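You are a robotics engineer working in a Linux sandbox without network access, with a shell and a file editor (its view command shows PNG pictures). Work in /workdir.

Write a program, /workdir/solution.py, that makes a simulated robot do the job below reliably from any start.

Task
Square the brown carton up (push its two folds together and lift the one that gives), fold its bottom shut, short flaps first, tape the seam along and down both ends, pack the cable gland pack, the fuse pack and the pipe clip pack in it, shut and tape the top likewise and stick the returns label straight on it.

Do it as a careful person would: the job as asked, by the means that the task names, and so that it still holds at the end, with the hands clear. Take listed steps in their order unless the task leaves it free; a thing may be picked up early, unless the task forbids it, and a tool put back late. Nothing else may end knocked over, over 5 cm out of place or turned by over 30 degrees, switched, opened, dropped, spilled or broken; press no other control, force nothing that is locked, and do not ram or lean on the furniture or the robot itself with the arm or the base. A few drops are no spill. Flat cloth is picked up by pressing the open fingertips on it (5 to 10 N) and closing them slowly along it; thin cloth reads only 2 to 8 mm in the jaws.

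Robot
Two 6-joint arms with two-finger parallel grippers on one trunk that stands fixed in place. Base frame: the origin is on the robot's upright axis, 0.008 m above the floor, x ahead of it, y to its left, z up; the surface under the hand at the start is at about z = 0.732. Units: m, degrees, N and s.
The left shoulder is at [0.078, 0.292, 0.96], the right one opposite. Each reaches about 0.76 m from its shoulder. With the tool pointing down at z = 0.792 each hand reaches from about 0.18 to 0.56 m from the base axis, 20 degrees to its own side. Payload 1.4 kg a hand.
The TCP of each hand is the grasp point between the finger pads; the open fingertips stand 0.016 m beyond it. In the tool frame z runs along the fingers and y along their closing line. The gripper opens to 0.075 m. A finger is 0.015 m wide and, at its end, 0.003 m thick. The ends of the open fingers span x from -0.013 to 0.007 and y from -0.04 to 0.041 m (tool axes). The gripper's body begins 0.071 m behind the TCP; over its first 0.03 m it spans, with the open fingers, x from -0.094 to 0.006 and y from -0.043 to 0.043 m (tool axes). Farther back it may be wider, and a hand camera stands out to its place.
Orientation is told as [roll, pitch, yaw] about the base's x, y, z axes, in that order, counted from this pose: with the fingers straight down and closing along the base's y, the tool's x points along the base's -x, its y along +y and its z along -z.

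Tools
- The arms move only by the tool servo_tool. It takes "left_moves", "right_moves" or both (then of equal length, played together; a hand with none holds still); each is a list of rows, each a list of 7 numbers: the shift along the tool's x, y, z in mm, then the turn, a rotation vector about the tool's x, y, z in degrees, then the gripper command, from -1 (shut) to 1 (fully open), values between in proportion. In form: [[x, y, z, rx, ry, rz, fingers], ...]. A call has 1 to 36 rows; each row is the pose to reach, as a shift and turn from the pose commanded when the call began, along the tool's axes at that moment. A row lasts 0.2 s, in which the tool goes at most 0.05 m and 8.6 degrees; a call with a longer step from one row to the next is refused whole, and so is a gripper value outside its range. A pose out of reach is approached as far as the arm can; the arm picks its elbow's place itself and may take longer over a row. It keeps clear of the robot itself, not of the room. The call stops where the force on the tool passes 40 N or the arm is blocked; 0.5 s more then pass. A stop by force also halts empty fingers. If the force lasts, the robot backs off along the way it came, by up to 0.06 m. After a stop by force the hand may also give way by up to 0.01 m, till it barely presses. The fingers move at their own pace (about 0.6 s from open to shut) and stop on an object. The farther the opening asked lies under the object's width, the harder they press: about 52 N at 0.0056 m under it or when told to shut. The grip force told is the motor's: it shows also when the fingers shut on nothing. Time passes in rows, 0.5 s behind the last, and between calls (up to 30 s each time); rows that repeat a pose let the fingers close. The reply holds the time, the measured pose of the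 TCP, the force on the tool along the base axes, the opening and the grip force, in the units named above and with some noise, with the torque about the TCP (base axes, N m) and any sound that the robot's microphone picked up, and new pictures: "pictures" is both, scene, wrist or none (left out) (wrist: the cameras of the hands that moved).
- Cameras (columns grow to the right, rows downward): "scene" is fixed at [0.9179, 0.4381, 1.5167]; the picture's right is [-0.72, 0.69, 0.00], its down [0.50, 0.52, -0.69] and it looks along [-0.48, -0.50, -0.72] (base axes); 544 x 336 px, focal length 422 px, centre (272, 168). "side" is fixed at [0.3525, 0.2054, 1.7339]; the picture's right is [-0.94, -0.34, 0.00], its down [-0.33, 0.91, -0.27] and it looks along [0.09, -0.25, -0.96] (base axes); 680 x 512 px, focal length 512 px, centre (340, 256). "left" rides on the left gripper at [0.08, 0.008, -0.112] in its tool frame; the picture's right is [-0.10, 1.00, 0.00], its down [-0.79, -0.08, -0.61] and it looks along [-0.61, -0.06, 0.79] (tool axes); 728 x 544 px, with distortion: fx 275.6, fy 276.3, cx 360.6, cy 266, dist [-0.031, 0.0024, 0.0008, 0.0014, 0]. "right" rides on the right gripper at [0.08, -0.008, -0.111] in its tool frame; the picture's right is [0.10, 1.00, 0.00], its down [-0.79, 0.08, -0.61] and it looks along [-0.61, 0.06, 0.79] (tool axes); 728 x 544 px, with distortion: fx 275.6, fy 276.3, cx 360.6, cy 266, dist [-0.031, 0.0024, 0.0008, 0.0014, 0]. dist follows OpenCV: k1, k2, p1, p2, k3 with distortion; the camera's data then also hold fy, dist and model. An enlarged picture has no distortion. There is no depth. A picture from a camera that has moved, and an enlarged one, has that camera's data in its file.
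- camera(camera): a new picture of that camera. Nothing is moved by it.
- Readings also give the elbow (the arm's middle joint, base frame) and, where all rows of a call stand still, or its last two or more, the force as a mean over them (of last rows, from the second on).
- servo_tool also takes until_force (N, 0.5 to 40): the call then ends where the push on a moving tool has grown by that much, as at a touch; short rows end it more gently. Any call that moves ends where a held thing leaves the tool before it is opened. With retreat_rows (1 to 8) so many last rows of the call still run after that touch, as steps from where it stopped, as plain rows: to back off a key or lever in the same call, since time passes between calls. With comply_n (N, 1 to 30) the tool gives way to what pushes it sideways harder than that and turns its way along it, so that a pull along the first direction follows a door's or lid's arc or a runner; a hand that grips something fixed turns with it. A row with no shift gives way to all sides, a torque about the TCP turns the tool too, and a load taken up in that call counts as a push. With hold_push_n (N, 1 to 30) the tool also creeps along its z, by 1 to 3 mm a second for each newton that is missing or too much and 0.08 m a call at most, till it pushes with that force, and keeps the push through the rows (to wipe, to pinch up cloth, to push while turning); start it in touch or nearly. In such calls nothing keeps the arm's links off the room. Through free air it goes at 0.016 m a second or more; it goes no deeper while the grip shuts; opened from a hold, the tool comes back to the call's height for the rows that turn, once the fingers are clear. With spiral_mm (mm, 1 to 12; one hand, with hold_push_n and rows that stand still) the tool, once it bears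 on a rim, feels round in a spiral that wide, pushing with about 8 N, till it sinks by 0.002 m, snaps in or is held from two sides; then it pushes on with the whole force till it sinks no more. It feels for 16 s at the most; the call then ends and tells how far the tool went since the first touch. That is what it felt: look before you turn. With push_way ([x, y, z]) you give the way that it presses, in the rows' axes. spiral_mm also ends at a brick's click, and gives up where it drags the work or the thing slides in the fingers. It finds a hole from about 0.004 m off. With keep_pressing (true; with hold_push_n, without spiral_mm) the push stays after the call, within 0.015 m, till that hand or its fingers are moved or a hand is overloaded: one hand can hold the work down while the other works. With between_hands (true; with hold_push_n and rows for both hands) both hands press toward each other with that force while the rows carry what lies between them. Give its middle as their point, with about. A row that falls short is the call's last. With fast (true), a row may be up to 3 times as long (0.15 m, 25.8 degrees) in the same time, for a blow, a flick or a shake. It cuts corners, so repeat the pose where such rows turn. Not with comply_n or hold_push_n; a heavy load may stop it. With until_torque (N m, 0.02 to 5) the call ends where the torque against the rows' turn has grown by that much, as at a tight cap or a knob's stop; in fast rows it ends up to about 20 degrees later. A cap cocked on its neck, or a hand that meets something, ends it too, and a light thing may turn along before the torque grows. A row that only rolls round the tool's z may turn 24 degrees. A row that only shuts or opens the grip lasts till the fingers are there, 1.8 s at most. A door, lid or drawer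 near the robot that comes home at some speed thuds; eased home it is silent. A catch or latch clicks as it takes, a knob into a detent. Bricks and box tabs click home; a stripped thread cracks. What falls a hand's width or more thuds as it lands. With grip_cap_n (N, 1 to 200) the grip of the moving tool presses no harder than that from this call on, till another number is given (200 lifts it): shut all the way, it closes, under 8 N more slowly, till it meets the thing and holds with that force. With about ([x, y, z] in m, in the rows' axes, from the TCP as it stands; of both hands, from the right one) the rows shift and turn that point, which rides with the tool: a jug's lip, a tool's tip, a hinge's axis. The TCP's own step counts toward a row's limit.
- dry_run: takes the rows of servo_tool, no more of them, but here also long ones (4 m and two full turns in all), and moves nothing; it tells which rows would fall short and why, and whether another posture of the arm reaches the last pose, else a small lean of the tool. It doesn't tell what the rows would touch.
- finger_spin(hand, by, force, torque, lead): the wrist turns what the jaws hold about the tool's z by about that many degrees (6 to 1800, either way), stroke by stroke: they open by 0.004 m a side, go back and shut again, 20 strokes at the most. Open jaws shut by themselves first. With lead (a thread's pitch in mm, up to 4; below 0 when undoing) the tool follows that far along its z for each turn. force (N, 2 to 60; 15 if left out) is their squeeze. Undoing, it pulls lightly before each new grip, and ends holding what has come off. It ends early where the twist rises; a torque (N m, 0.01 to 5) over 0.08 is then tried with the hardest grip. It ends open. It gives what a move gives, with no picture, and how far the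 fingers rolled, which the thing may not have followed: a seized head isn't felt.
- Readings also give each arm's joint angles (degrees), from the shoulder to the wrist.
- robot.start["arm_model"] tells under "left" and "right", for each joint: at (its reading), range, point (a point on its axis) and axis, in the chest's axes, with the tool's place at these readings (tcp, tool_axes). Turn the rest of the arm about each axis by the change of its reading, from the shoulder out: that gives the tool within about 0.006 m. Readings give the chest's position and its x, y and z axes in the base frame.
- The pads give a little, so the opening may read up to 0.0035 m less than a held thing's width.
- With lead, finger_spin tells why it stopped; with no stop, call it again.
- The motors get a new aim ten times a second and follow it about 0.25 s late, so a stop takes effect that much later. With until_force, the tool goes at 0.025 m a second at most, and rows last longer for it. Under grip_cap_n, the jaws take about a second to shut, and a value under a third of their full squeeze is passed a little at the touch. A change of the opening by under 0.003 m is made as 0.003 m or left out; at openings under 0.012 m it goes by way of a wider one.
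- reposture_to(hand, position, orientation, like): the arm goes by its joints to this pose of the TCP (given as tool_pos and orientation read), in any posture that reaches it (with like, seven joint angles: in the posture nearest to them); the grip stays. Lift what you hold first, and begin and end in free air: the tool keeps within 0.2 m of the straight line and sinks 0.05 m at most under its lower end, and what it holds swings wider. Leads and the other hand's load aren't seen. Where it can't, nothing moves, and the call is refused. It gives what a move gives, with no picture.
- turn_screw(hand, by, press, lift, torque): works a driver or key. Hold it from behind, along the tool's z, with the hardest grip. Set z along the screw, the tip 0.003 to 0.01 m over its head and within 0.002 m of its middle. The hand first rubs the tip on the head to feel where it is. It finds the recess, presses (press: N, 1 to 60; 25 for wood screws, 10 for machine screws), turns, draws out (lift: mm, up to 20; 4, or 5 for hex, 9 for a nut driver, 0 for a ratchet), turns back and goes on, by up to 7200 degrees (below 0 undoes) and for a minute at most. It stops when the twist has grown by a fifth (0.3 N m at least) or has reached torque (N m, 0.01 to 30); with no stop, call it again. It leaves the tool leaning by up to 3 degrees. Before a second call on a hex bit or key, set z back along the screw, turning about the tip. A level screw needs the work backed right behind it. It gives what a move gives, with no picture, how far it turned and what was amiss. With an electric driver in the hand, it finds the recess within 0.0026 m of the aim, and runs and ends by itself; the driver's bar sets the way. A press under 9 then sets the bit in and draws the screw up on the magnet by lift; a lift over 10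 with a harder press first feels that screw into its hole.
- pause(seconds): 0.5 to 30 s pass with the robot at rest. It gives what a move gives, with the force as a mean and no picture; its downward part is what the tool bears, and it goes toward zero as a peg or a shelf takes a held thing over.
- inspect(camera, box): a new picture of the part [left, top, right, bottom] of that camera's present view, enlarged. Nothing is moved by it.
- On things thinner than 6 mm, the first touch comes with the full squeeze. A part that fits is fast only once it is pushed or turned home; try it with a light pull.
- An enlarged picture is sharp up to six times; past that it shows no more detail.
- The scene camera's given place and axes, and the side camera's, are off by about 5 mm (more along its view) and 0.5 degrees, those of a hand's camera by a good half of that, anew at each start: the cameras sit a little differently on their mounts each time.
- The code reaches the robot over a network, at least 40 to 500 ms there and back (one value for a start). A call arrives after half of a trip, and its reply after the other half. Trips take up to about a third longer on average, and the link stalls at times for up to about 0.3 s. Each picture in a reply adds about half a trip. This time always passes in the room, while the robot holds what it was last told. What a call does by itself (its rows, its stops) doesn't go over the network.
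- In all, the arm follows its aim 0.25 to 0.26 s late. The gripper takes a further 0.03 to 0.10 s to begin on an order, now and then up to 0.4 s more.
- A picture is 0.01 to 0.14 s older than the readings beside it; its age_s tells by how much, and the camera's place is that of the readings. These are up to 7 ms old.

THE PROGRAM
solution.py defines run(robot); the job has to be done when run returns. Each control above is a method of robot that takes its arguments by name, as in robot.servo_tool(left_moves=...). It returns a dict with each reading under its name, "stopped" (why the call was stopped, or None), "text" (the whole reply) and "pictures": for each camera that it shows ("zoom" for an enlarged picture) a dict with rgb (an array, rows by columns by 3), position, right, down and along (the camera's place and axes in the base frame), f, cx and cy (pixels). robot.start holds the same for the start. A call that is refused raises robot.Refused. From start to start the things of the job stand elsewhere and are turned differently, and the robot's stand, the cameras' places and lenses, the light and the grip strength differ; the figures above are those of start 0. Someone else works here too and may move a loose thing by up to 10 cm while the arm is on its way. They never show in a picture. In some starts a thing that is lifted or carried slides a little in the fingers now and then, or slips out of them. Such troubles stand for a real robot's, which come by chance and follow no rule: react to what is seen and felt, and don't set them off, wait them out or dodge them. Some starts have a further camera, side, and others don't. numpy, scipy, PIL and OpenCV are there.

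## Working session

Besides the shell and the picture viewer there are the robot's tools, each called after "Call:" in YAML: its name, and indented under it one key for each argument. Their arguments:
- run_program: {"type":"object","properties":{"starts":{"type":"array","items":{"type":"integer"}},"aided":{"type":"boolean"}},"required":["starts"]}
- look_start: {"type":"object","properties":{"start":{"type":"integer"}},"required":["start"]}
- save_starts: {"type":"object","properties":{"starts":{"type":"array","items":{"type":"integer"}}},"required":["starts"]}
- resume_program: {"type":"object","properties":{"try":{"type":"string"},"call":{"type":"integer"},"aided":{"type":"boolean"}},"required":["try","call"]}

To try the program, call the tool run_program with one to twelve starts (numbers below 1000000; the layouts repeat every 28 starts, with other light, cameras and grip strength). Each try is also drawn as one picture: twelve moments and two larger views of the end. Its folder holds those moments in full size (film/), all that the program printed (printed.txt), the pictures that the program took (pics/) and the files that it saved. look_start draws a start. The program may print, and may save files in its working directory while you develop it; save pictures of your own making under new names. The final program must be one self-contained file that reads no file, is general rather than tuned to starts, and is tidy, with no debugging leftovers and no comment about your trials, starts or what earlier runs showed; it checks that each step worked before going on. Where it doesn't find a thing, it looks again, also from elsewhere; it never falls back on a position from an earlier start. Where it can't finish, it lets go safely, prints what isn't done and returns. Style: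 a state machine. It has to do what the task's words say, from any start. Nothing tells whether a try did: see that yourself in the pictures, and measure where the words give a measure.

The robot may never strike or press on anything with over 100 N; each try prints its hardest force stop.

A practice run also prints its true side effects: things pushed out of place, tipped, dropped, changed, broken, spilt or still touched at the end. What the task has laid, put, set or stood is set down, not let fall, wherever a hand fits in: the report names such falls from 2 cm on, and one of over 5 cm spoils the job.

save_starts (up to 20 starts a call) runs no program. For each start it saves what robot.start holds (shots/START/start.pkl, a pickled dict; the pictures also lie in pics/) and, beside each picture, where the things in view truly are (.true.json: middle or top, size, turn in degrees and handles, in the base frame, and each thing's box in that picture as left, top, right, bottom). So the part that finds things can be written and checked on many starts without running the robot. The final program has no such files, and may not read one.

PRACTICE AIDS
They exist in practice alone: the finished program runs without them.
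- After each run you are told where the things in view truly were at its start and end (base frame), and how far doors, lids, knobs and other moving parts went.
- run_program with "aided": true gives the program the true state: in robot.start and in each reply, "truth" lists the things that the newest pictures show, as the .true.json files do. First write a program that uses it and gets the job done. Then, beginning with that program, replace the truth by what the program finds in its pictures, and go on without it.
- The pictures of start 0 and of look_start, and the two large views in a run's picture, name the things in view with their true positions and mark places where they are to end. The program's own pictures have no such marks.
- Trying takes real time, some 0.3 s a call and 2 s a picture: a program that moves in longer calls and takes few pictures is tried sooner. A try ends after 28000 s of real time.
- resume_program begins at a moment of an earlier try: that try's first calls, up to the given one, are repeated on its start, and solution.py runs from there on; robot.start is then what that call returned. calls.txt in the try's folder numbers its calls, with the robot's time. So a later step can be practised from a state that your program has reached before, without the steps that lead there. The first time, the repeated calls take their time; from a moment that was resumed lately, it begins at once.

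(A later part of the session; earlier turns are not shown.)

Call:
run_program:
  starts: [0,7]
  aided: true

```text
start 0: the program ran to its end; ended at 2 s after 8 calls; force stops 0; side effects: none; picture: runs/003_start0/film.png
truly, at the start (base frame, m): brown carton middle [0.435, -0.124, 0.734], turned -12.0 degrees; cable gland pack middle [0.339, 0.168, 0.752], turned -89.0 degrees; brown carton inside top [0.426, -0.168, 0.811], turned -12.0 degrees; fuse pack middle [0.453, 0.214, 0.742], turned -22.0 degrees; pipe clip pack middle [0.441, 0.32, 0.751], turned 171.0 degrees; returns label middle [0.566, 0.17, 0.808], turned -117.0 degrees; brown carton left bottom flap middle [0.383, -0.2, 0.741], turned to 0.0 degrees (shut 90.0, open 0.0); brown carton left wall middle [0.401, -0.117, 0.741], turned to 2.0 degrees (shut 90.0, open 0.0); brown carton front bottom flap middle [0.417, -0.211, 0.734], turned to 0.0 degrees (shut 90.0, open 0.0); brown carton left top flap middle [0.418, -0.034, 0.741], turned to 0.0 degrees (shut 90.0, open 0.0); brown carton front top flap middle [0.453, -0.037, 0.734], turned to 0.0 degrees (shut 90.0, open 0.0); label feeder middle [0.589, 0.158, 0.77], turned -117.0 degrees; brown carton back bottom flap middle [0.564, -0.241, 0.743], turned to 0.0 degrees (shut 90.0, open 0.0); brown carton back wall middle [0.582, -0.154, 0.743], turned to 178.0 degrees (shut 90.0, open 0.0); brown carton back top flap middle [0.6, -0.067, 0.743], turned to 0.0 degrees (shut 90.0, open 0.0); blue tape gun middle [0.497, -0.49, 0.761], turned 8.0 degrees
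truly, at the end (base frame, m): brown carton middle [0.435, -0.124, 0.734], turned -12.0 degrees; cable gland pack middle [0.339, 0.168, 0.752], turned -89.0 degrees; brown carton inside top [0.426, -0.168, 0.811], turned -12.0 degrees; fuse pack middle [0.453, 0.214, 0.742], turned -22.0 degrees; pipe clip pack middle [0.441, 0.32, 0.751], turned 171.0 degrees; returns label middle [0.566, 0.17, 0.808], turned -117.0 degrees; brown carton left bottom flap middle [0.383, -0.2, 0.741], turned to 0.0 degrees (shut 90.0, open 0.0); brown carton left wall middle [0.401, -0.117, 0.741], turned to 2.0 degrees (shut 90.0, open 0.0); brown carton front bottom flap middle [0.417, -0.211, 0.734], turned to 0.0 degrees (shut 90.0, open 0.0); brown carton left top flap middle [0.418, -0.034, 0.741], turned to 0.0 degrees (shut 90.0, open 0.0); brown carton front top flap middle [0.453, -0.037, 0.734], turned to 0.0 degrees (shut 90.0, open 0.0); label feeder middle [0.589, 0.158, 0.77], turned -117.0 degrees; brown carton back bottom flap middle [0.564, -0.241, 0.743], turned to 0.0 degrees (shut 90.0, open 0.0); brown carton back wall middle [0.582, -0.154, 0.743], turned to 178.0 degrees (shut 90.0, open 0.0); brown carton back top flap middle [0.6, -0.067, 0.743], turned to 0.0 degrees (shut 90.0, open 0.0); blue tape gun middle [0.497, -0.49, 0.761], turned 8.0 degrees
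truly, parts that move: brown carton left bottom flap turns from 90 (shut) to 0 (open) degrees: 0 at the start, 0 to 0 on the way, 0 at the end; brown carton left wall turns from 90 (shut) to 0 (open) degrees: 2 at the start, 2 to 2 on the way, 2 at the end; brown carton front bottom flap turns from 90 (shut) to 0 (open) degrees: 0 at the start, 0 to 0 on the way, 0 at the end; brown carton left top flap turns from 90 (shut) to 0 (open) degrees: 0 at the start, 0 to 0 on the way, 0 at the end; brown carton front top flap turns from 90 (shut) to 0 (open) degrees: 0 at the start, 0 to 0 on the way, 0 at the end; brown carton back bottom flap turns from 90 (shut) to 0 (open) degrees: 0 at the start, 0 to 0 on the way, 0 at the end; brown carton back wall turns from 90 (shut) to 0 (open) degrees: 178 at the start, 178 to 178 on the way, 178 at the end; brown carton back top flap turns from 90 (shut) to 0 (open) degrees: 0 at the start, 0 to 0 on the way, 0 at the end
 gun [95, 48, 215, 168] {'position': array([0.9179, 0.4381, 1.5167]), 'right': array([-0.7247,  0.6891,  0.    ]), 'down': array([ 0.4973,  0.523 , -0.6922]), 'along': array([-0.477 , -0.5016, -0.7217]), 'f': 1180.7, 'cx': 599.6, 'cy': 336.0, 'age_s': 0.048, 'rgb': (336, 544, 3)}
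scene label feeder [236, 213, 353, 330] {'position': array([0.9179, 0.4381, 1.5167]), 'right': array([-0.7247,  0.6891,  0.    ]), 'down': array([ 0.4973,  0.523 , -0.6922]), 'along': array([-0.477 , -0.5016, -0.7217]), 'f': 1211.0, 'cx': 207.4, 'cy': -129.2, 'age_s': 0.034, 'rgb': (336, 544, 3)}
scene returns label [247, 198, 368, 319] {'position': array([0.9179, 0.4381, 1.5167]), 'right': array([-0.7247,  0.6891,  0.    ]), 'down': array([ 0.4973,  0.523 , -0.6922]), 'along': array([-0.477 , -0.5016, -0.7217]), 'f': 1171.0, 'cx': 173.4, 'cy': -83.3, 'age_s': 0.053, 'rgb': (336, 544, 3)}
scene brown carton [139, 53, 374, 288] {'position': array([0.9179, 0.4381, 1.5167]), 'right': array([-0.7247,  0.6891,  0.    ]), 'down': array([ 0.4973,  0.523 , -0.6922]), 'along': array([-0.477 , -0.5016, -0.7217]), 'f': 602.9, 'cx': 294.2, 'cy': 164.4, 'age_s': 0.031, 'rgb': (336, 544, 3)}
side blue tape gun [308, 0, 461, 141] {'position': array([0.3525, 0.2054, 1.7339]), 'right': array([-0.941 , -0.3385,  0.    ]), 'down': array([-0.3263,  0.9071, -0.2657]), 'along': array([ 0.0899, -0.25  , -0.9641]), 'f': 1859.6, 'cx': 178.4, 'cy': 929.6, 'age_s': 0.03, 'rgb': (512, 680, 3)}
side label feeder [168, 266, 291, 390] {'position': array([0.3525, 0.2054, 1.7339]), 'right': array([-0.941 , -0.3385,  0.    ]), 'down': array([-0.3263,  0.9071, -0.2657]), 'along': array([ 0.0899, -0.25  , -0.9641]), 'f': 2114.5, 'cx': 796.3, 'cy': -41.3, 'age_s': 0.026, 'rgb': (512, 680, 3)}
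side returns label [170, 271, 299, 400] {'position': array([0.3525, 0.2054, 1.7339]), 'right': array([-0.941 , -0.3385,  0.    ]), 'down': array([-0.3263,  0.9071, -0.2657]), 'along': array([ 0.0899, -0.25  , -0.9641]), 'f': 2032.6, 'cx': 758.7, 'cy': -59.5, 'age_s': 0.045, 'rgb': (512, 680, 3)}
side brown carton [210, 81, 501, 372] {'position': array([0.3525, 0.2054, 1.7339]), 'right': array([-0.941 , -0.3385,  0.    ]), 'down': array([-0.3263,  0.9071, -0.2657]), 'along': array([ 0.0899, -0.25  , -0.9641]), 'f': 901.0, 'cx': 312.7, 'cy': 307.9, 'age_s': 0.037, 'rgb': (512, 680, 3)}
1.76 times; it has an f, cx and cy of its own
dict_keys(['stopped', 'text', '1.76 times; it has an f, cx and cy of its own', 'truth', 'pictures'])

start 7: the program ran to its end; ended at 3 s after 6 calls; force stops 0; side effects: none; picture: runs/003_start7/film.png
truly, at the start (base frame, m): brown carton middle [0.401, -0.127, 0.738], turned -62.0 degrees; cable gland pack middle [0.374, 0.167, 0.756], turned 176.0 degrees; brown carton inside top [0.362, -0.148, 0.814], turned -62.0 degrees; fuse pack middle [0.369, 0.064, 0.746], turned -73.0 degrees; pipe clip pack middle [0.408, 0.316, 0.755], turned -126.0 degrees; returns label middle [0.578, 0.112, 0.811], turned -60.0 degrees; brown carton left bottom flap middle [0.31, -0.136, 0.744], turned to 0.0 degrees (shut 90.0, open 0.0); brown carton front bottom flap middle [0.323, -0.169, 0.738], turned to 0.0 degrees (shut 90.0, open 0.0); brown carton left wall middle [0.385, -0.096, 0.744], turned to 2.0 degrees (shut 90.0, open 0.0); brown carton left top flap middle [0.459, -0.056, 0.744], turned to 0.0 degrees (shut 90.0, open 0.0); brown carton front top flap middle [0.48, -0.085, 0.738], turned to 0.0 degrees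 (shut 90.0, open 0.0); brown carton back bottom flap middle [0.395, -0.301, 0.747], turned to 0.0 degrees (shut 90.0, open 0.0); brown carton back wall middle [0.473, -0.259, 0.747], turned to 178.0 degrees (shut 90.0, open 0.0); brown carton right bottom flap middle [0.415, -0.33, 0.74], turned to -0.0 degrees (shut 90.0, open 0.0); brown carton back top flap middle [0.551, -0.216, 0.747], turned to 0.0 degrees (shut 90.0, open 0.0); label feeder middle [0.6, 0.125, 0.773], turned -60.0 degrees
truly, at the end (base frame, m): brown carton middle [0.401, -0.127, 0.738], turned -62.0 degrees; cable gland pack middle [0.374, 0.167, 0.756], turned 176.0 degrees; brown carton inside top [0.362, -0.148, 0.814], turned -62.0 degrees; fuse pack middle [0.369, 0.064, 0.746], turned -73.0 degrees; pipe clip pack middle [0.408, 0.316, 0.755], turned -126.0 degrees; returns label middle [0.578, 0.112, 0.811], turned -60.0 degrees; brown carton left bottom flap middle [0.31, -0.136, 0.744], turned to 0.0 degrees (shut 90.0, open 0.0); brown carton front bottom flap middle [0.323, -0.169, 0.738], turned to 0.0 degrees (shut 90.0, open 0.0); brown carton left wall middle [0.385, -0.096, 0.744], turned to 2.0 degrees (shut 90.0, open 0.0); brown carton left top flap middle [0.459, -0.056, 0.744], turned to 0.0 degrees (shut 90.0, open 0.0); brown carton front top flap middle [0.48, -0.085, 0.738], turned to 0.0 degrees (shut 90.0, open 0.0); brown carton back bottom flap middle [0.395, -0.301, 0.747], turned to 0.0 degrees (shut 90.0, open 0.0); brown carton back wall middle [0.473, -0.259, 0.747], turned to 178.0 degrees (shut 90.0, open 0.0); brown carton right bottom flap middle [0.415, -0.33, 0.74], turned to -0.0 degrees (shut 90.0, open 0.0); brown carton back top flap middle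 [0.551, -0.216, 0.747], turned to 0.0 degrees (shut 90.0, open 0.0); label feeder middle [0.6, 0.125, 0.773], turned -60.0 degrees
truly, parts that move: brown carton left bottom flap turns from 90 (shut) to 0 (open) degrees: 0 at the start, 0 to 0 on the way, 0 at the end; brown carton front bottom flap turns from 90 (shut) to 0 (open) degrees: 0 at the start, 0 to 0 on the way, 0 at the end; brown carton left wall turns from 90 (shut) to 0 (open) degrees: 2 at the start, 2 to 2 on the way, 2 at the end; brown carton left top flap turns from 90 (shut) to 0 (open) degrees: 0 at the start, 0 to 0 on the way, 0 at the end; brown carton front top flap turns from 90 (shut) to 0 (open) degrees: 0 at the start, 0 to 0 on the way, 0 at the end; brown carton back bottom flap turns from 90 (shut) to 0 (open) degrees: 0 at the start, 0 to 0 on the way, 0 at the end; brown carton back wall turns from 90 (shut) to 0 (open) degrees: 178 at the start, 178 to 178 on the way, 178 at the end; brown carton right bottom flap turns from 90 (shut) to 0 (open) degrees: -0 at the start, -0 to -0 on the way, -0 at the end
e": [0.415, -0.33, 0.74], "handles": [[0.377, -0.323, 0.739]], "moves": "turns", "axis": [-0.48, 0.88, -0.03], "pivot": [0.448, -0.312, 0.74], "now": -0.0, "shut_open": [90.0, 0.0]}, {"name": "brown carton back top flap", "centre": [0.551, -0.216, 0.747], "handles": [[0.577, -0.202, 0.747]], "moves": "turns", "axis": [-0.48, 0.88, 0.0], "pivot": [0.517, -0.235, 0.747], "now": 0.0, "shut_open": [90.0, 0.0]}, {"name": "label feeder", "centre": [0.6, 0.125, 0.773], "size": [0.12, 0.118, 0.075], "yaw": -60.0, "tilt": 0, "foot_top_z": [0.736, 0.811]}]
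['Refused', 'start']
scene label feeder [213, 45, 303, 135] {'position': array([ 0.0857, -0.7215,  1.4092]), 'right': array([ 0.8354, -0.5497,  0.    ]), 'down': array([-0.373 , -0.5669, -0.7345]), 'along': array([ 0.4037,  0.6136, -0.6786]), 'f': 1637.5, 'cx': 324.3, 'cy': 459.2, 'age_s': 0.106, 'rgb': (336, 544, 3)}
scene returns label [207, 36, 299, 129] {'position': array([ 0.0857, -0.7215,  1.4092]), 'right': array([ 0.8354, -0.5497,  0.    ]), 'down': array([-0.373 , -0.5669, -0.7345]), 'along': array([ 0.4037,  0.6136, -0.6786]), 'f': 1584.7, 'cx': 340.6, 'cy': 476.9, 'age_s': 0.073, 'rgb': (336, 544, 3)}
scene brown carton [104, 47, 381, 324] {'position': array([ 0.0857, -0.7215,  1.4092]), 'right': array([ 0.8354, -0.5497,  0.    ]), 'down': array([-0.373 , -0.5669, -0.7345]), 'along': array([ 0.4037,  0.6136, -0.6786]), 'f': 532.0, 'cx': 307.8, 'cy': 146.8, 'age_s': 0.06, 'rgb': (336, 544, 3)}
side label feeder [377, 232, 545, 399] {'position': array([ 0.7218, -0.0656,  1.7537]), 'right': array([0.1439, 0.9896, 0.    ]), 'down': array([ 0.9625, -0.1399, -0.2326]), 'along': array([-0.2302,  0.0335, -0.9726]), 'f': 2156.4, 'cx': -31.0, 'cy': 73.6, 'age_s': 0.104, 'rgb': (512, 680, 3)}
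side returns label [367, 210, 541, 384] {'position': array([ 0.7218, -0.0656,  1.7537]), 'right': array([0.1439, 0.9896, 0.    ]), 'down': array([ 0.9625, -0.1399, -0.2326]), 'along': array([-0.2302,  0.0335, -0.9726]), 'f': 2069.6, 'cx': 4.6, 'cy': 135.4, 'age_s': 0.044, 'rgb': (512, 680, 3)}
side brown carton [71, 15, 466, 411] {'position': array([ 0.7218, -0.0656,  1.7537]), 'right': array([0.1439, 0.9896, 0.    ]), 'down': array([ 0.9625, -0.1399, -0.2326]), 'along': array([-0.2302,  0.0335, -0.9726]), 'f': 909.4, 'cx': 432.4, 'cy': 311.6, 'age_s': 0.061, 'rgb': (512, 680, 3)}
1.29 times; it has an f, cx and cy of its own
dict_keys(['stopped', 'text', '1.29 times; it has an f, cx and cy of its own', 'truth', 'pictures'])
```

```bash
cd /workdir; ls -R runs/003_start0 | head -60; cat runs/003_start0/calls.txt | cut -c1-200; cat > mont.py <<'E'
import sys,cv2,numpy as np
def mont(files,out,cols=2,w=None):
    ims=[cv2.imread(f) for f in files]
    if w: ims=[cv2.resize(i,None,fx=w/i.shape[1],fy=w/i.shape[1],interpolation=cv2.INTER_AREA) for i in ims]
    H=max(i.shape[0] for i in ims);W=max(i.shape[1] for i in ims)
    o=[]
    for f,i in zip(files,ims):
        c=np.zeros((H,W,3),np.uint8);c[:i.shape[0],:i.shape[1]]=i
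        cv2.putText(c,f.split('/')[-1][:-4],(3,14),0,0.45,(0,255,255),1);o.append(c)
    while len(o)%cols:o.append(o[0]*0)
    cv2.imwrite(out,np.vstack([np.hstack(o[i:i+cols]) for i in range(0,len(o),cols)]))
if __name__=='__main__':
    mont(sys.argv[4:],sys.argv[1],int(sys.argv[2]),int(sys.argv[3]) or None)
E
python3 mont.py v/m.png 2 0 $(ls runs/003_start0/pics/*zoom*.png | sed -n '1p;2p;5p') $(ls runs/003_start7/pics/*zoom*.png | sed -n '1p;3p;4p')
```

```text
runs/003_start0:
calls.txt
film
film.png
pics
printed.txt
solution.py

runs/003_start0/film:
00_0s.png
01_0s.png
02_0s.png
03_0s.png
04_0s.png
05_0s.png
06_2s.png
07_2s.png
08_2s.png
09_2s.png
10_2s.png
11_2s.png

runs/003_start0/pics:
000_left.json
000_left.png
000_right.json
000_right.png
000_scene.json
000_scene.png
000_side.json
000_side.png
001_zoom.json
001_zoom.png
002_zoom.json
002_zoom.png
003_zoom.json
003_zoom.png
004_zoom.json
004_zoom.png
005_zoom.json
005_zoom.png
006_zoom.json
006_zoom.png
007_zoom.json
007_zoom.png
008_zoom.json
008_zoom.png
1 0.1 s inspect
2 0.4 s inspect
3 0.6 s inspect
4 0.9 s inspect
5 1.1 s inspect
6 1.3 s inspect
7 1.6 s inspect
8 1.8 s inspect
```

View /workdir/v/m.png

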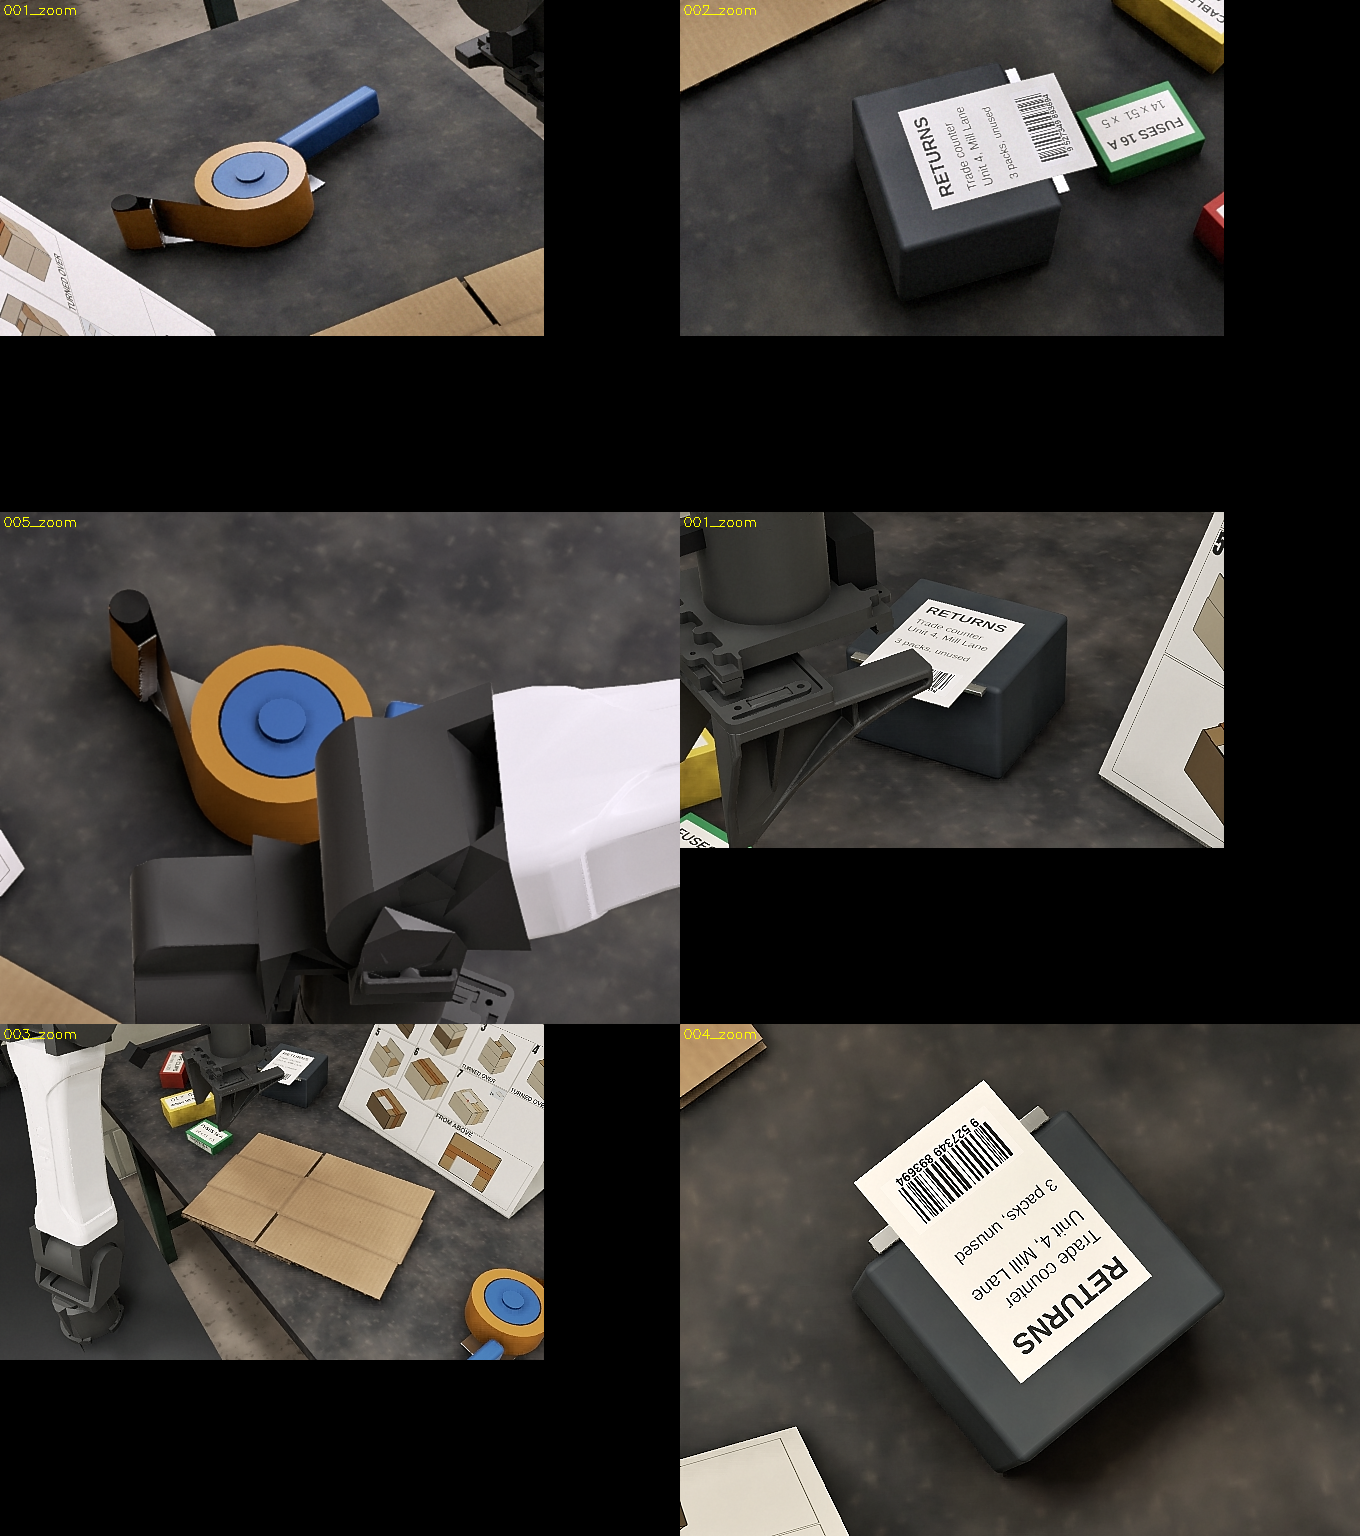

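```bash
cd /workdir; cat > solution.py <<'E'
import numpy as np, pickle, json
def run(robot):
    s=robot.start
    f=s['pictures']['scene']['f']
    if abs(f-438.6)<1:
        L=[('scene',[295,0,415,74]),('scene',[395,40,525,120]),('scene',[295,55,435,140]),('scene',[350,90,480,195]),('scene',[380,235,530,336]),('scene',[160,170,260,235]),('scene',[300,170,400,280])]
    else:
        L=[('side',[110,0,290,120]),('side',[120,50,190,110]),('side',[140,170,290,410]),('side',[190,60,420,300])]
    for cam,b in L: robot.inspect(camera=cam,box=b)
E
```

```text
(no output)
```

Call:
run_program:
  starts: [7,4]

```text
start 7: the program ran to its end; ended at 4 s after 7 calls; force stops 0; side effects: none; picture: runs/004_start7/film.png
truly, at the start (base frame, m): brown carton middle [0.401, -0.127, 0.738], turned -62.0 degrees; cable gland pack middle [0.374, 0.167, 0.756], turned 176.0 degrees; brown carton inside top [0.362, -0.148, 0.814], turned -62.0 degrees; fuse pack middle [0.369, 0.064, 0.746], turned -73.0 degrees; pipe clip pack middle [0.408, 0.316, 0.755], turned -126.0 degrees; returns label middle [0.578, 0.112, 0.811], turned -60.0 degrees; brown carton left bottom flap middle [0.31, -0.136, 0.744], turned to 0.0 degrees (shut 90.0, open 0.0); brown carton front bottom flap middle [0.323, -0.169, 0.738], turned to 0.0 degrees (shut 90.0, open 0.0); brown carton left wall middle [0.385, -0.096, 0.744], turned to 2.0 degrees (shut 90.0, open 0.0); brown carton left top flap middle [0.459, -0.056, 0.744], turned to 0.0 degrees (shut 90.0, open 0.0); brown carton front top flap middle [0.48, -0.085, 0.738], turned to 0.0 degrees (shut 90.0, open 0.0); brown carton back bottom flap middle [0.395, -0.301, 0.747], turned to 0.0 degrees (shut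 90.0, open 0.0); brown carton back wall middle [0.473, -0.259, 0.747], turned to 178.0 degrees (shut 90.0, open 0.0); brown carton right bottom flap middle [0.415, -0.33, 0.74], turned to -0.0 degrees (shut 90.0, open 0.0); brown carton back top flap middle [0.551, -0.216, 0.747], turned to 0.0 degrees (shut 90.0, open 0.0); label feeder middle [0.6, 0.125, 0.773], turned -60.0 degrees
truly, at the end (base frame, m): brown carton middle [0.401, -0.127, 0.738], turned -62.0 degrees; cable gland pack middle [0.374, 0.167, 0.756], turned 176.0 degrees; brown carton inside top [0.362, -0.148, 0.814], turned -62.0 degrees; fuse pack middle [0.369, 0.064, 0.746], turned -73.0 degrees; pipe clip pack middle [0.408, 0.316, 0.755], turned -126.0 degrees; returns label middle [0.578, 0.112, 0.811], turned -60.0 degrees; brown carton left bottom flap middle [0.31, -0.136, 0.744], turned to 0.0 degrees (shut 90.0, open 0.0); brown carton front bottom flap middle [0.323, -0.169, 0.738], turned to 0.0 degrees (shut 90.0, open 0.0); brown carton left wall middle [0.385, -0.096, 0.744], turned to 2.0 degrees (shut 90.0, open 0.0); brown carton left top flap middle [0.459, -0.056, 0.744], turned to 0.0 degrees (shut 90.0, open 0.0); brown carton front top flap middle [0.48, -0.085, 0.738], turned to 0.0 degrees (shut 90.0, open 0.0); brown carton back bottom flap middle [0.395, -0.301, 0.747], turned to 0.0 degrees (shut 90.0, open 0.0); brown carton back wall middle [0.473, -0.259, 0.747], turned to 178.0 degrees (shut 90.0, open 0.0); brown carton right bottom flap middle [0.415, -0.33, 0.74], turned to -0.0 degrees (shut 90.0, open 0.0); brown carton right wall middle [0.49, -0.29, 0.74], turned to 2.0 degrees (shut 90.0, open 0.0); brown carton back top flap middle [0.551, -0.216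, 0.747], turned to 0.0 degrees (shut 90.0, open 0.0)
truly, parts that move: brown carton left bottom flap turns from 90 (shut) to 0 (open) degrees: 0 at the start, 0 to 0 on the way, 0 at the end; brown carton front bottom flap turns from 90 (shut) to 0 (open) degrees: 0 at the start, 0 to 0 on the way, 0 at the end; brown carton left wall turns from 90 (shut) to 0 (open) degrees: 2 at the start, 2 to 2 on the way, 2 at the end; brown carton left top flap turns from 90 (shut) to 0 (open) degrees: 0 at the start, 0 to 0 on the way, 0 at the end; brown carton front top flap turns from 90 (shut) to 0 (open) degrees: 0 at the start, 0 to 0 on the way, 0 at the end; brown carton back bottom flap turns from 90 (shut) to 0 (open) degrees: 0 at the start, 0 to 0 on the way, 0 at the end; brown carton back wall turns from 90 (shut) to 0 (open) degrees: 178 at the start, 178 to 178 on the way, 178 at the end; brown carton right bottom flap turns from 90 (shut) to 0 (open) degrees: -0 at the start, -0 to -0 on the way, -0 at the end

start 4: the program ran to its end; ended at 1 s after 4 calls; force stops 0; side effects: none; picture: runs/004_start4/film.png
truly, at the start (base frame, m): brown carton middle [0.506, -0.135, 0.737], turned -99.0 degrees; cable gland pack middle [0.426, 0.119, 0.755], turned -104.0 degrees; brown carton inside top [0.462, -0.129, 0.814], turned -99.0 degrees; fuse pack middle [0.558, 0.279, 0.745], turned 93.0 degrees; pipe clip pack middle [0.435, 0.22, 0.754], turned 162.0 degrees; returns label middle [0.623, 0.134, 0.81], turned -97.0 degrees; brown carton front bottom flap middle [0.418, -0.122, 0.737], turned to 0.0 degrees (shut 90.0, open 0.0); brown carton left bottom flap middle [0.427, -0.088, 0.743], turned to 0.0 degrees (shut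 90.0, open 0.0); brown carton back bottom flap middle [0.395, -0.27, 0.746], turned to 0.0 degrees (shut 90.0, open 0.0); brown carton left wall middle [0.511, -0.101, 0.743], turned to 2.0 degrees (shut 90.0, open 0.0); brown carton back wall middle [0.483, -0.283, 0.746], turned to 178.0 degrees (shut 90.0, open 0.0); brown carton left top flap middle [0.595, -0.113, 0.743], turned to 0.0 degrees (shut 90.0, open 0.0); brown carton front top flap middle [0.594, -0.149, 0.737], turned to 0.0 degrees (shut 90.0, open 0.0); brown carton back top flap middle [0.571, -0.297, 0.746], turned to 0.0 degrees (shut 90.0, open 0.0)
truly, at the end (base frame, m): brown carton middle [0.506, -0.135, 0.737], turned -99.0 degrees; cable gland pack middle [0.426, 0.119, 0.755], turned -104.0 degrees; brown carton inside top [0.462, -0.129, 0.814], turned -99.0 degrees; fuse pack middle [0.558, 0.279, 0.745], turned 93.0 degrees; pipe clip pack middle [0.435, 0.22, 0.754], turned 162.0 degrees; returns label middle [0.623, 0.134, 0.81], turned -97.0 degrees; brown carton front bottom flap middle [0.418, -0.122, 0.737], turned to 0.0 degrees (shut 90.0, open 0.0); brown carton left bottom flap middle [0.427, -0.088, 0.743], turned to 0.0 degrees (shut 90.0, open 0.0); brown carton back bottom flap middle [0.395, -0.27, 0.746], turned to 0.0 degrees (shut 90.0, open 0.0); brown carton left wall middle [0.511, -0.101, 0.743], turned to 2.0 degrees (shut 90.0, open 0.0); brown carton back wall middle [0.483, -0.283, 0.746], turned to 178.0 degrees (shut 90.0, open 0.0); brown carton left top flap middle [0.595, -0.113, 0.743], turned to 0.0 degrees (shut 90.0, open 0.0); brown carton front top flap middle [0.594, -0.149, 0.737], turned to 0.0 degrees (shut 90.0, open 0.0); brown carton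 back top flap middle [0.571, -0.297, 0.746], turned to 0.0 degrees (shut 90.0, open 0.0)
truly, parts that move: brown carton front bottom flap turns from 90 (shut) to 0 (open) degrees: 0 at the start, 0 to 0 on the way, 0 at the end; brown carton left bottom flap turns from 90 (shut) to 0 (open) degrees: 0 at the start, 0 to 0 on the way, 0 at the end; brown carton back bottom flap turns from 90 (shut) to 0 (open) degrees: 0 at the start, 0 to 0 on the way, 0 at the end; brown carton left wall turns from 90 (shut) to 0 (open) degrees: 2 at the start, 2 to 2 on the way, 2 at the end; brown carton back wall turns from 90 (shut) to 0 (open) degrees: 178 at the start, 178 to 178 on the way, 178 at the end; brown carton left top flap turns from 90 (shut) to 0 (open) degrees: 0 at the start, 0 to 0 on the way, 0 at the end; brown carton front top flap turns from 90 (shut) to 0 (open) degrees: 0 at the start, 0 to 0 on the way, 0 at the end; brown carton back top flap turns from 90 (shut) to 0 (open) degrees: 0 at the start, 0 to 0 on the way, 0 at the end
```

```bash
cd /workdir; ls runs; python3 mont.py v/m.png 2 0 $(ls runs/004_start7/pics/*zoom*.png | head -6);  python3 mont.py v/m2.png 2 0 $(ls runs/004_start4/pics/*zoom*.png)
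```

```text
003_start0
003_start7
004_start4
004_start7
```

View /workdir/v/m.png

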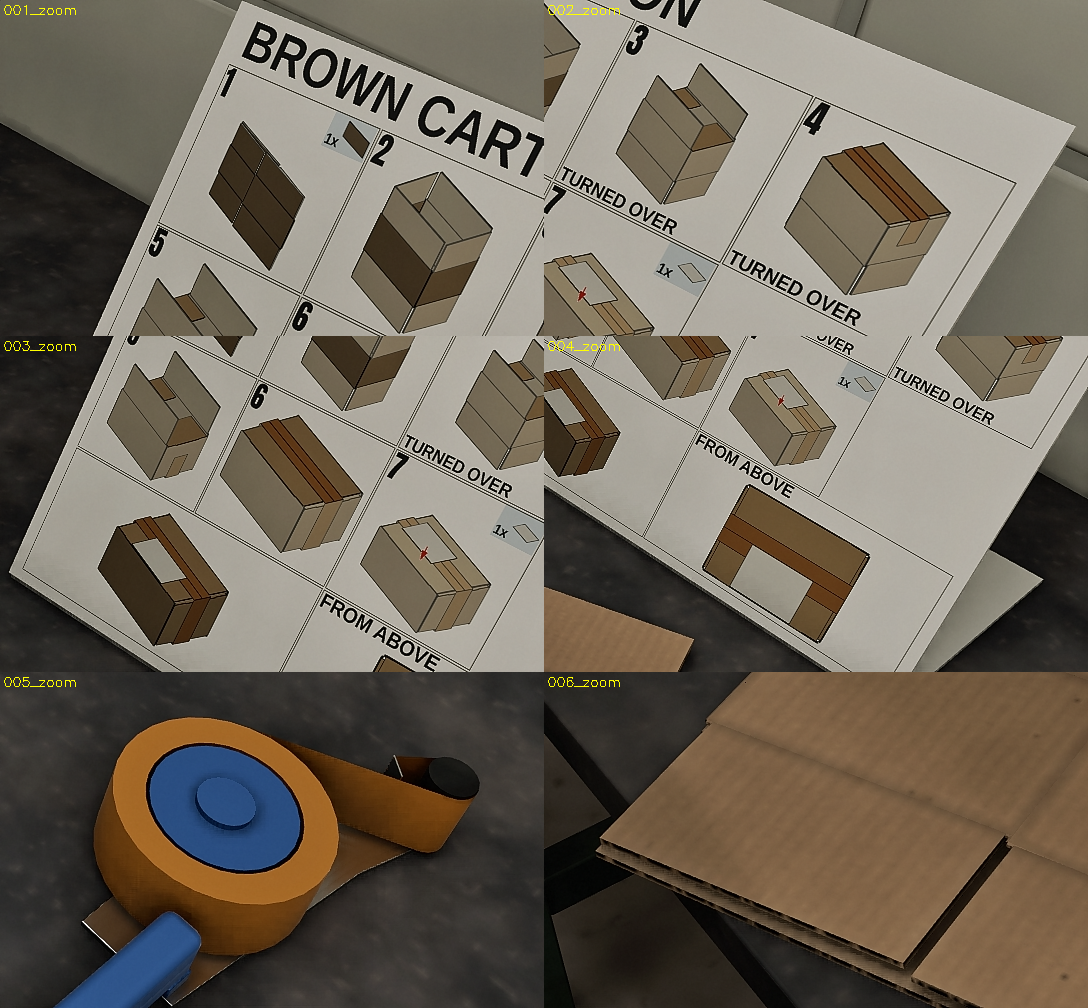

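View /workdir/v/m2.png

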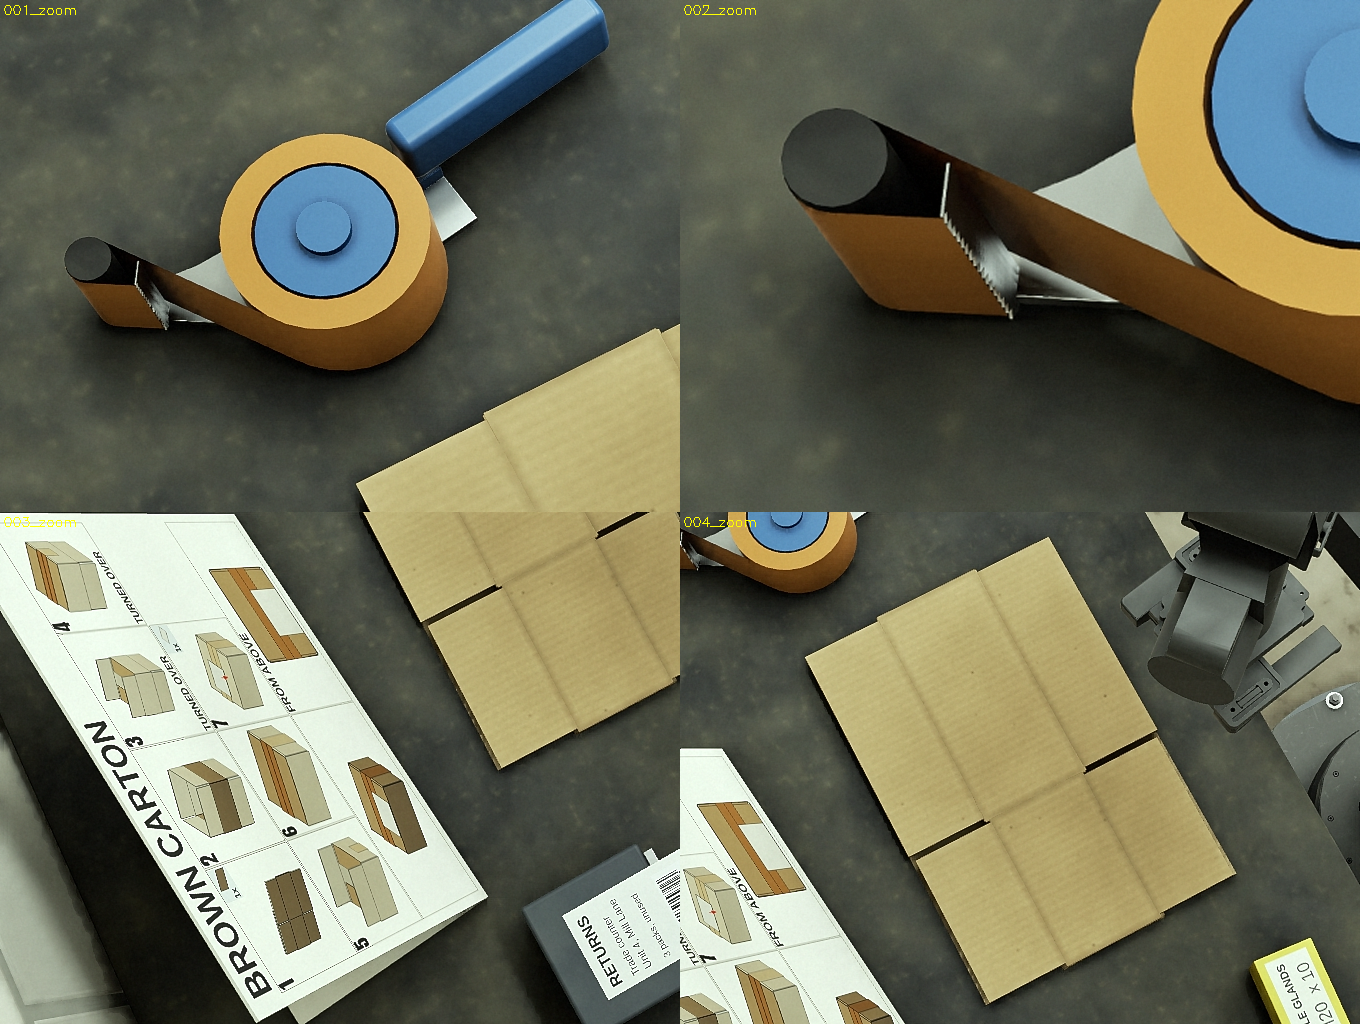

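```bash
cd /workdir
cat > base.py <<'E'
import numpy as np, pickle, json
from scipy.spatial.transform import Rotation as Rot
np.set_printoptions(precision=3, suppress=True, linewidth=160)
DOWN = np.diag([-1.0, 1.0, -1.0])
X, Y, Z = np.eye(3)
def rot(axis, deg):
    axis = np.asarray(axis, float)
    return Rot.from_rotvec(axis / np.linalg.norm(axis) * np.radians(deg)).as_matrix()
def pose(p=(0, 0, 0), R=np.eye(3)):
    T = np.eye(4); T[:3, :3] = R; T[:3, 3] = p
    return T
def inv(T):
    return pose(-T[:3, :3].T @ T[:3, 3], T[:3, :3].T)
def app(T, p):
    return np.asarray(p, float) @ T[:3, :3].T + T[:3, 3]
def unit(v):
    v = np.asarray(v, float); return v / np.linalg.norm(v)
def rotvec(R):
    return np.degrees(Rot.from_matrix(R).as_rotvec())
def rpy(r, p, y):
    return Rot.from_euler('xyz', [r, p, y], degrees=True).as_matrix() @ DOWN
def aim(z, x=None, y=None):
    z = unit(z)
    if x is not None:
        y = unit(np.cross(z, x)); x = np.cross(y, z)
    else:
        x = unit(np.cross(y, z)); y = np.cross(z, x)
    return np.column_stack([x, y, z])
def blend(A, B, t):
    w = Rot.from_matrix(A[:3, :3].T @ B[:3, :3]).as_rotvec()
    return pose(A[:3, 3] * (1 - t) + B[:3, 3] * t, A[:3, :3] @ Rot.from_rotvec(w * t).as_matrix())
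LO = np.array([-148, -88, 2, -88, 2, -118.]); HI = np.array([173, 118, 175, 88, 178, 118.])
def ik(side, T):
    s = 1 if side == 'left' else -1
    R = T[:3, :3]
    W = T[:3, 3] + R @ [-0.0441, 0, -0.1664] - [0.06, 0.3 * s, 0.96]
    az = np.arctan2(W[1], W[0])
    e = np.array([np.cos(az), np.sin(az), 0]); n = np.array([-e[1], e[0], 0])
    z = R[:, 2]
    phi = np.arctan2(z @ e, z[2]) % (2 * np.pi)
    r = np.hypot(W[0], W[1]) - 0.02 - 0.074 * np.sin(phi); h = W[2] - 0.074 * np.cos(phi)
    D = np.hypot(r, h); a, b = 0.264, 0.2522
    c = (D * D - a * a - b * b) / (2 * a * b)
    bend = np.arccos(np.clip(c, -1, 1))
    q2 = np.arctan2(r, h) - np.arctan2(b * np.sin(bend), a + b * np.cos(bend))
    q3 = bend + np.radians(13.76)
    q4 = phi - q2 - q3
    q5 = np.pi / 2 + s * np.arcsin(np.clip(z @ n, -1, 1))
    a5 = -np.cos(phi) * e + np.sin(phi) * Z
    q6 = -s * np.arctan2(np.cross(a5, -R[:, 0]) @ z, a5 @ -R[:, 0])
    return np.degrees([-s * az, q2, q3, q4, q5, q6]), a + b - D
def margin(side, T):
    q, slack = ik(side, T)
    return min((q - LO).min(), (HI - q).min(), slack * 1000)
class Bot:
    def __init__(s, robot):
        s.r = robot; s.truth = {}; s.log = []
        s.take(robot.start)
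        s.cmd = {h: s.T[h].copy() for h in s.T}
        s.g = {h: (-1 if s.o[h + '_grasp_force'] > 5 else s.o[h + '_finger_gap'] / 0.0375 - 1) for h in s.T}
    def take(s, o):
        if 'left_tool_pos' in o:
            s.o = o
            s.T = {h: pose(o[h + '_tool_pos'], rpy(*o[h + '_orientation'])) for h in ('left', 'right')}
        s.fresh = {t['name']: t for t in o.get('truth') or []}
        s.truth.update(s.fresh)
        return o
    def move(s, left=None, right=None, gl=None, gr=None, v=0.2, w=40, hold=0, **kw):
        way = {h: p for h, p in (('left', left), ('right', right)) if p is not None}
        for h, g in (('left', gl), ('right', gr)):
            if g is not None:
                s.g[h] = float(np.clip(g / 0.0375 - 1, -1, 1)); way.setdefault(h, s.cmd[h])
        way = {h: (p if isinstance(p, list) else [p]) for h, p in way.items()}
        N = max(len(p) for p in way.values())
        way = {h: [s.cmd[h]] + p + [p[-1]] * (N - len(p)) for h, p in way.items()}
        path = {h: [] for h in way}
        for i in range(N):
            n = 1
            for h, p in way.items():
                D = inv(p[i]) @ p[i + 1]
                n = max(n, int(np.ceil(max(np.linalg.norm(D[:3, 3]) / (v * .2), np.linalg.norm(rotvec(D[:3, :3])) / (w * .2)) - 1e-6)))
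            for h, p in way.items():
                path[h] += [blend(p[i], p[i + 1], (k + 1) / n) for k in range(n)]
        for h in path:
            path[h] += [path[h][-1]] * hold
            m = min(margin(h, T) for T in path[h])
            if m < 0: print('!! out of reach', h, round(m, 1), ik(h, min(path[h], key=lambda T: margin(h, T))))
        n = len(next(iter(path.values())))
        for i in range(0, n, 36):
            a = {}
            for h in path:
                rows = []
                for T in path[h][i:i + 36]:
                    D = inv(s.cmd[h]) @ T
                    rows.append([*(D[:3, 3] * 1000).tolist(), *rotvec(D[:3, :3]).tolist(), s.g[h]])
                a[h + '_moves'] = rows
            o = s.take(s.r.servo_tool(**a, **kw))
            for h in path: s.cmd[h] = path[h][i:i + 36][-1]
            if o['stopped']:
                print('STOP', o['stopped'])
                for h in path: s.cmd[h] = s.T[h].copy()
                break
        return o
    def rep(s, tag='', hands=('left', 'right')):
        for h in hands:
            print(tag, h[0], 't', s.o['clock'], 'p', s.T[h][:3, 3], 'err', ((s.T[h][:3, 3] - s.cmd[h][:3, 3]) * 1000).round(1), rotvec(s.T[h][:3, :3] @ s.cmd[h][:3, :3].T).round(1), 'F', s.o[h + '_ft_force'], 'gap', s.o[h + '_finger_gap'])
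    def cam(s, c):
        return s.take(s.r.camera(camera=c))['pictures'][c]
    def zoom(s, cam, p, r):
        if not hasattr(s, 'cams'): s.cams = {}
        if cam not in s.cams or cam in ('left', 'right'):
            s.cams[cam] = s.r.start['pictures'][cam] if cam in ('scene', 'side') and cam in s.r.start.get('pictures', {}) else s.cam(cam)
        c = s.cams[cam]; H, W = c['rgb'].shape[:2]
        d = np.array(p) - c['position']; zz = d @ c['along']
        u, v = c['cx'] + c['f'] * (d @ c['right']) / zz, c['cy'] + c['f'] * (d @ c['down']) / zz
        rr = r * c['f'] / zz
        try:
            return s.take(s.r.inspect(camera=cam, box=[int(max(0, u - rr)), int(max(0, v - rr)), int(min(W, u + rr)), int(min(H, v + rr))]))['pictures']['zoom']
        except s.r.Refused as e: print('zoom refused', e)
    def angles(s, tag=''):
        c = s.fresh.get('brown carton')
        print(tag, {''.join(w[0] for w in n.split()[2:]): t['now'] for n, t in s.fresh.items() if 'now' in t}, c and (c['centre'], c['yaw'], c['tilt']))
E
cat > e1.py <<'E'
def run(robot):
    b = Bot(robot)
    for h in b.T: print(h, ik(h, b.T[h]), b.o[h + '_joint angles'])
    o = b.move(left=pose([0.35, 0.3, 0.95], rpy(0, -20, -30)), right=pose([0.5, -0.1, 0.95], rpy(0, -90, 0)))
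    print(o['text']); print([k for k in o]); print(len(o['truth']))
    b.rep()
    for h in b.T: print(h, ik(h, b.T[h]), b.o[h + '_joint angles'])
    c = app(b.T['right'], [0, 0, -0.09])
    b.zoom('side', c, 0.14)
    b.move(gr=0, hold=4); b.rep()
    b.zoom('side', c, 0.14)
    b.move(right=pose([0.5, -0.1, 0.95], rot(X, 90) @ rpy(0, -90, 0))); b.rep()
    for h in b.T: print(h, ik(h, b.T[h]), b.o[h + '_joint angles'])
    b.zoom('side', c, 0.14)
    b.zoom('scene', c, 0.14)
    for i in range(3):
        b.move(left=pose([0.45, 0.2, 0.9], rpy(10, -30, 30)), right=pose([0.4, -0.2, 0.85], rpy(0, -10, 50))); b.rep()
        b.move(left=pose([0.35, 0.3, 0.95], rpy(0, -20, -30)), right=pose([0.5, -0.3, 0.95], rpy(0, -50, 0))); b.rep()
    for i in range(5):
        b.move(right=pose([0.5, -0.3, 0.95+0.002*(i+1)], rpy(0, -50, 0))); b.rep('', ['right'])
    print(robot.dry_run(right_moves=[[0,0,400,0,0,0,1]])['text'])
E
cat base.py e1.py > solution.py
```

```text
(no output)
```

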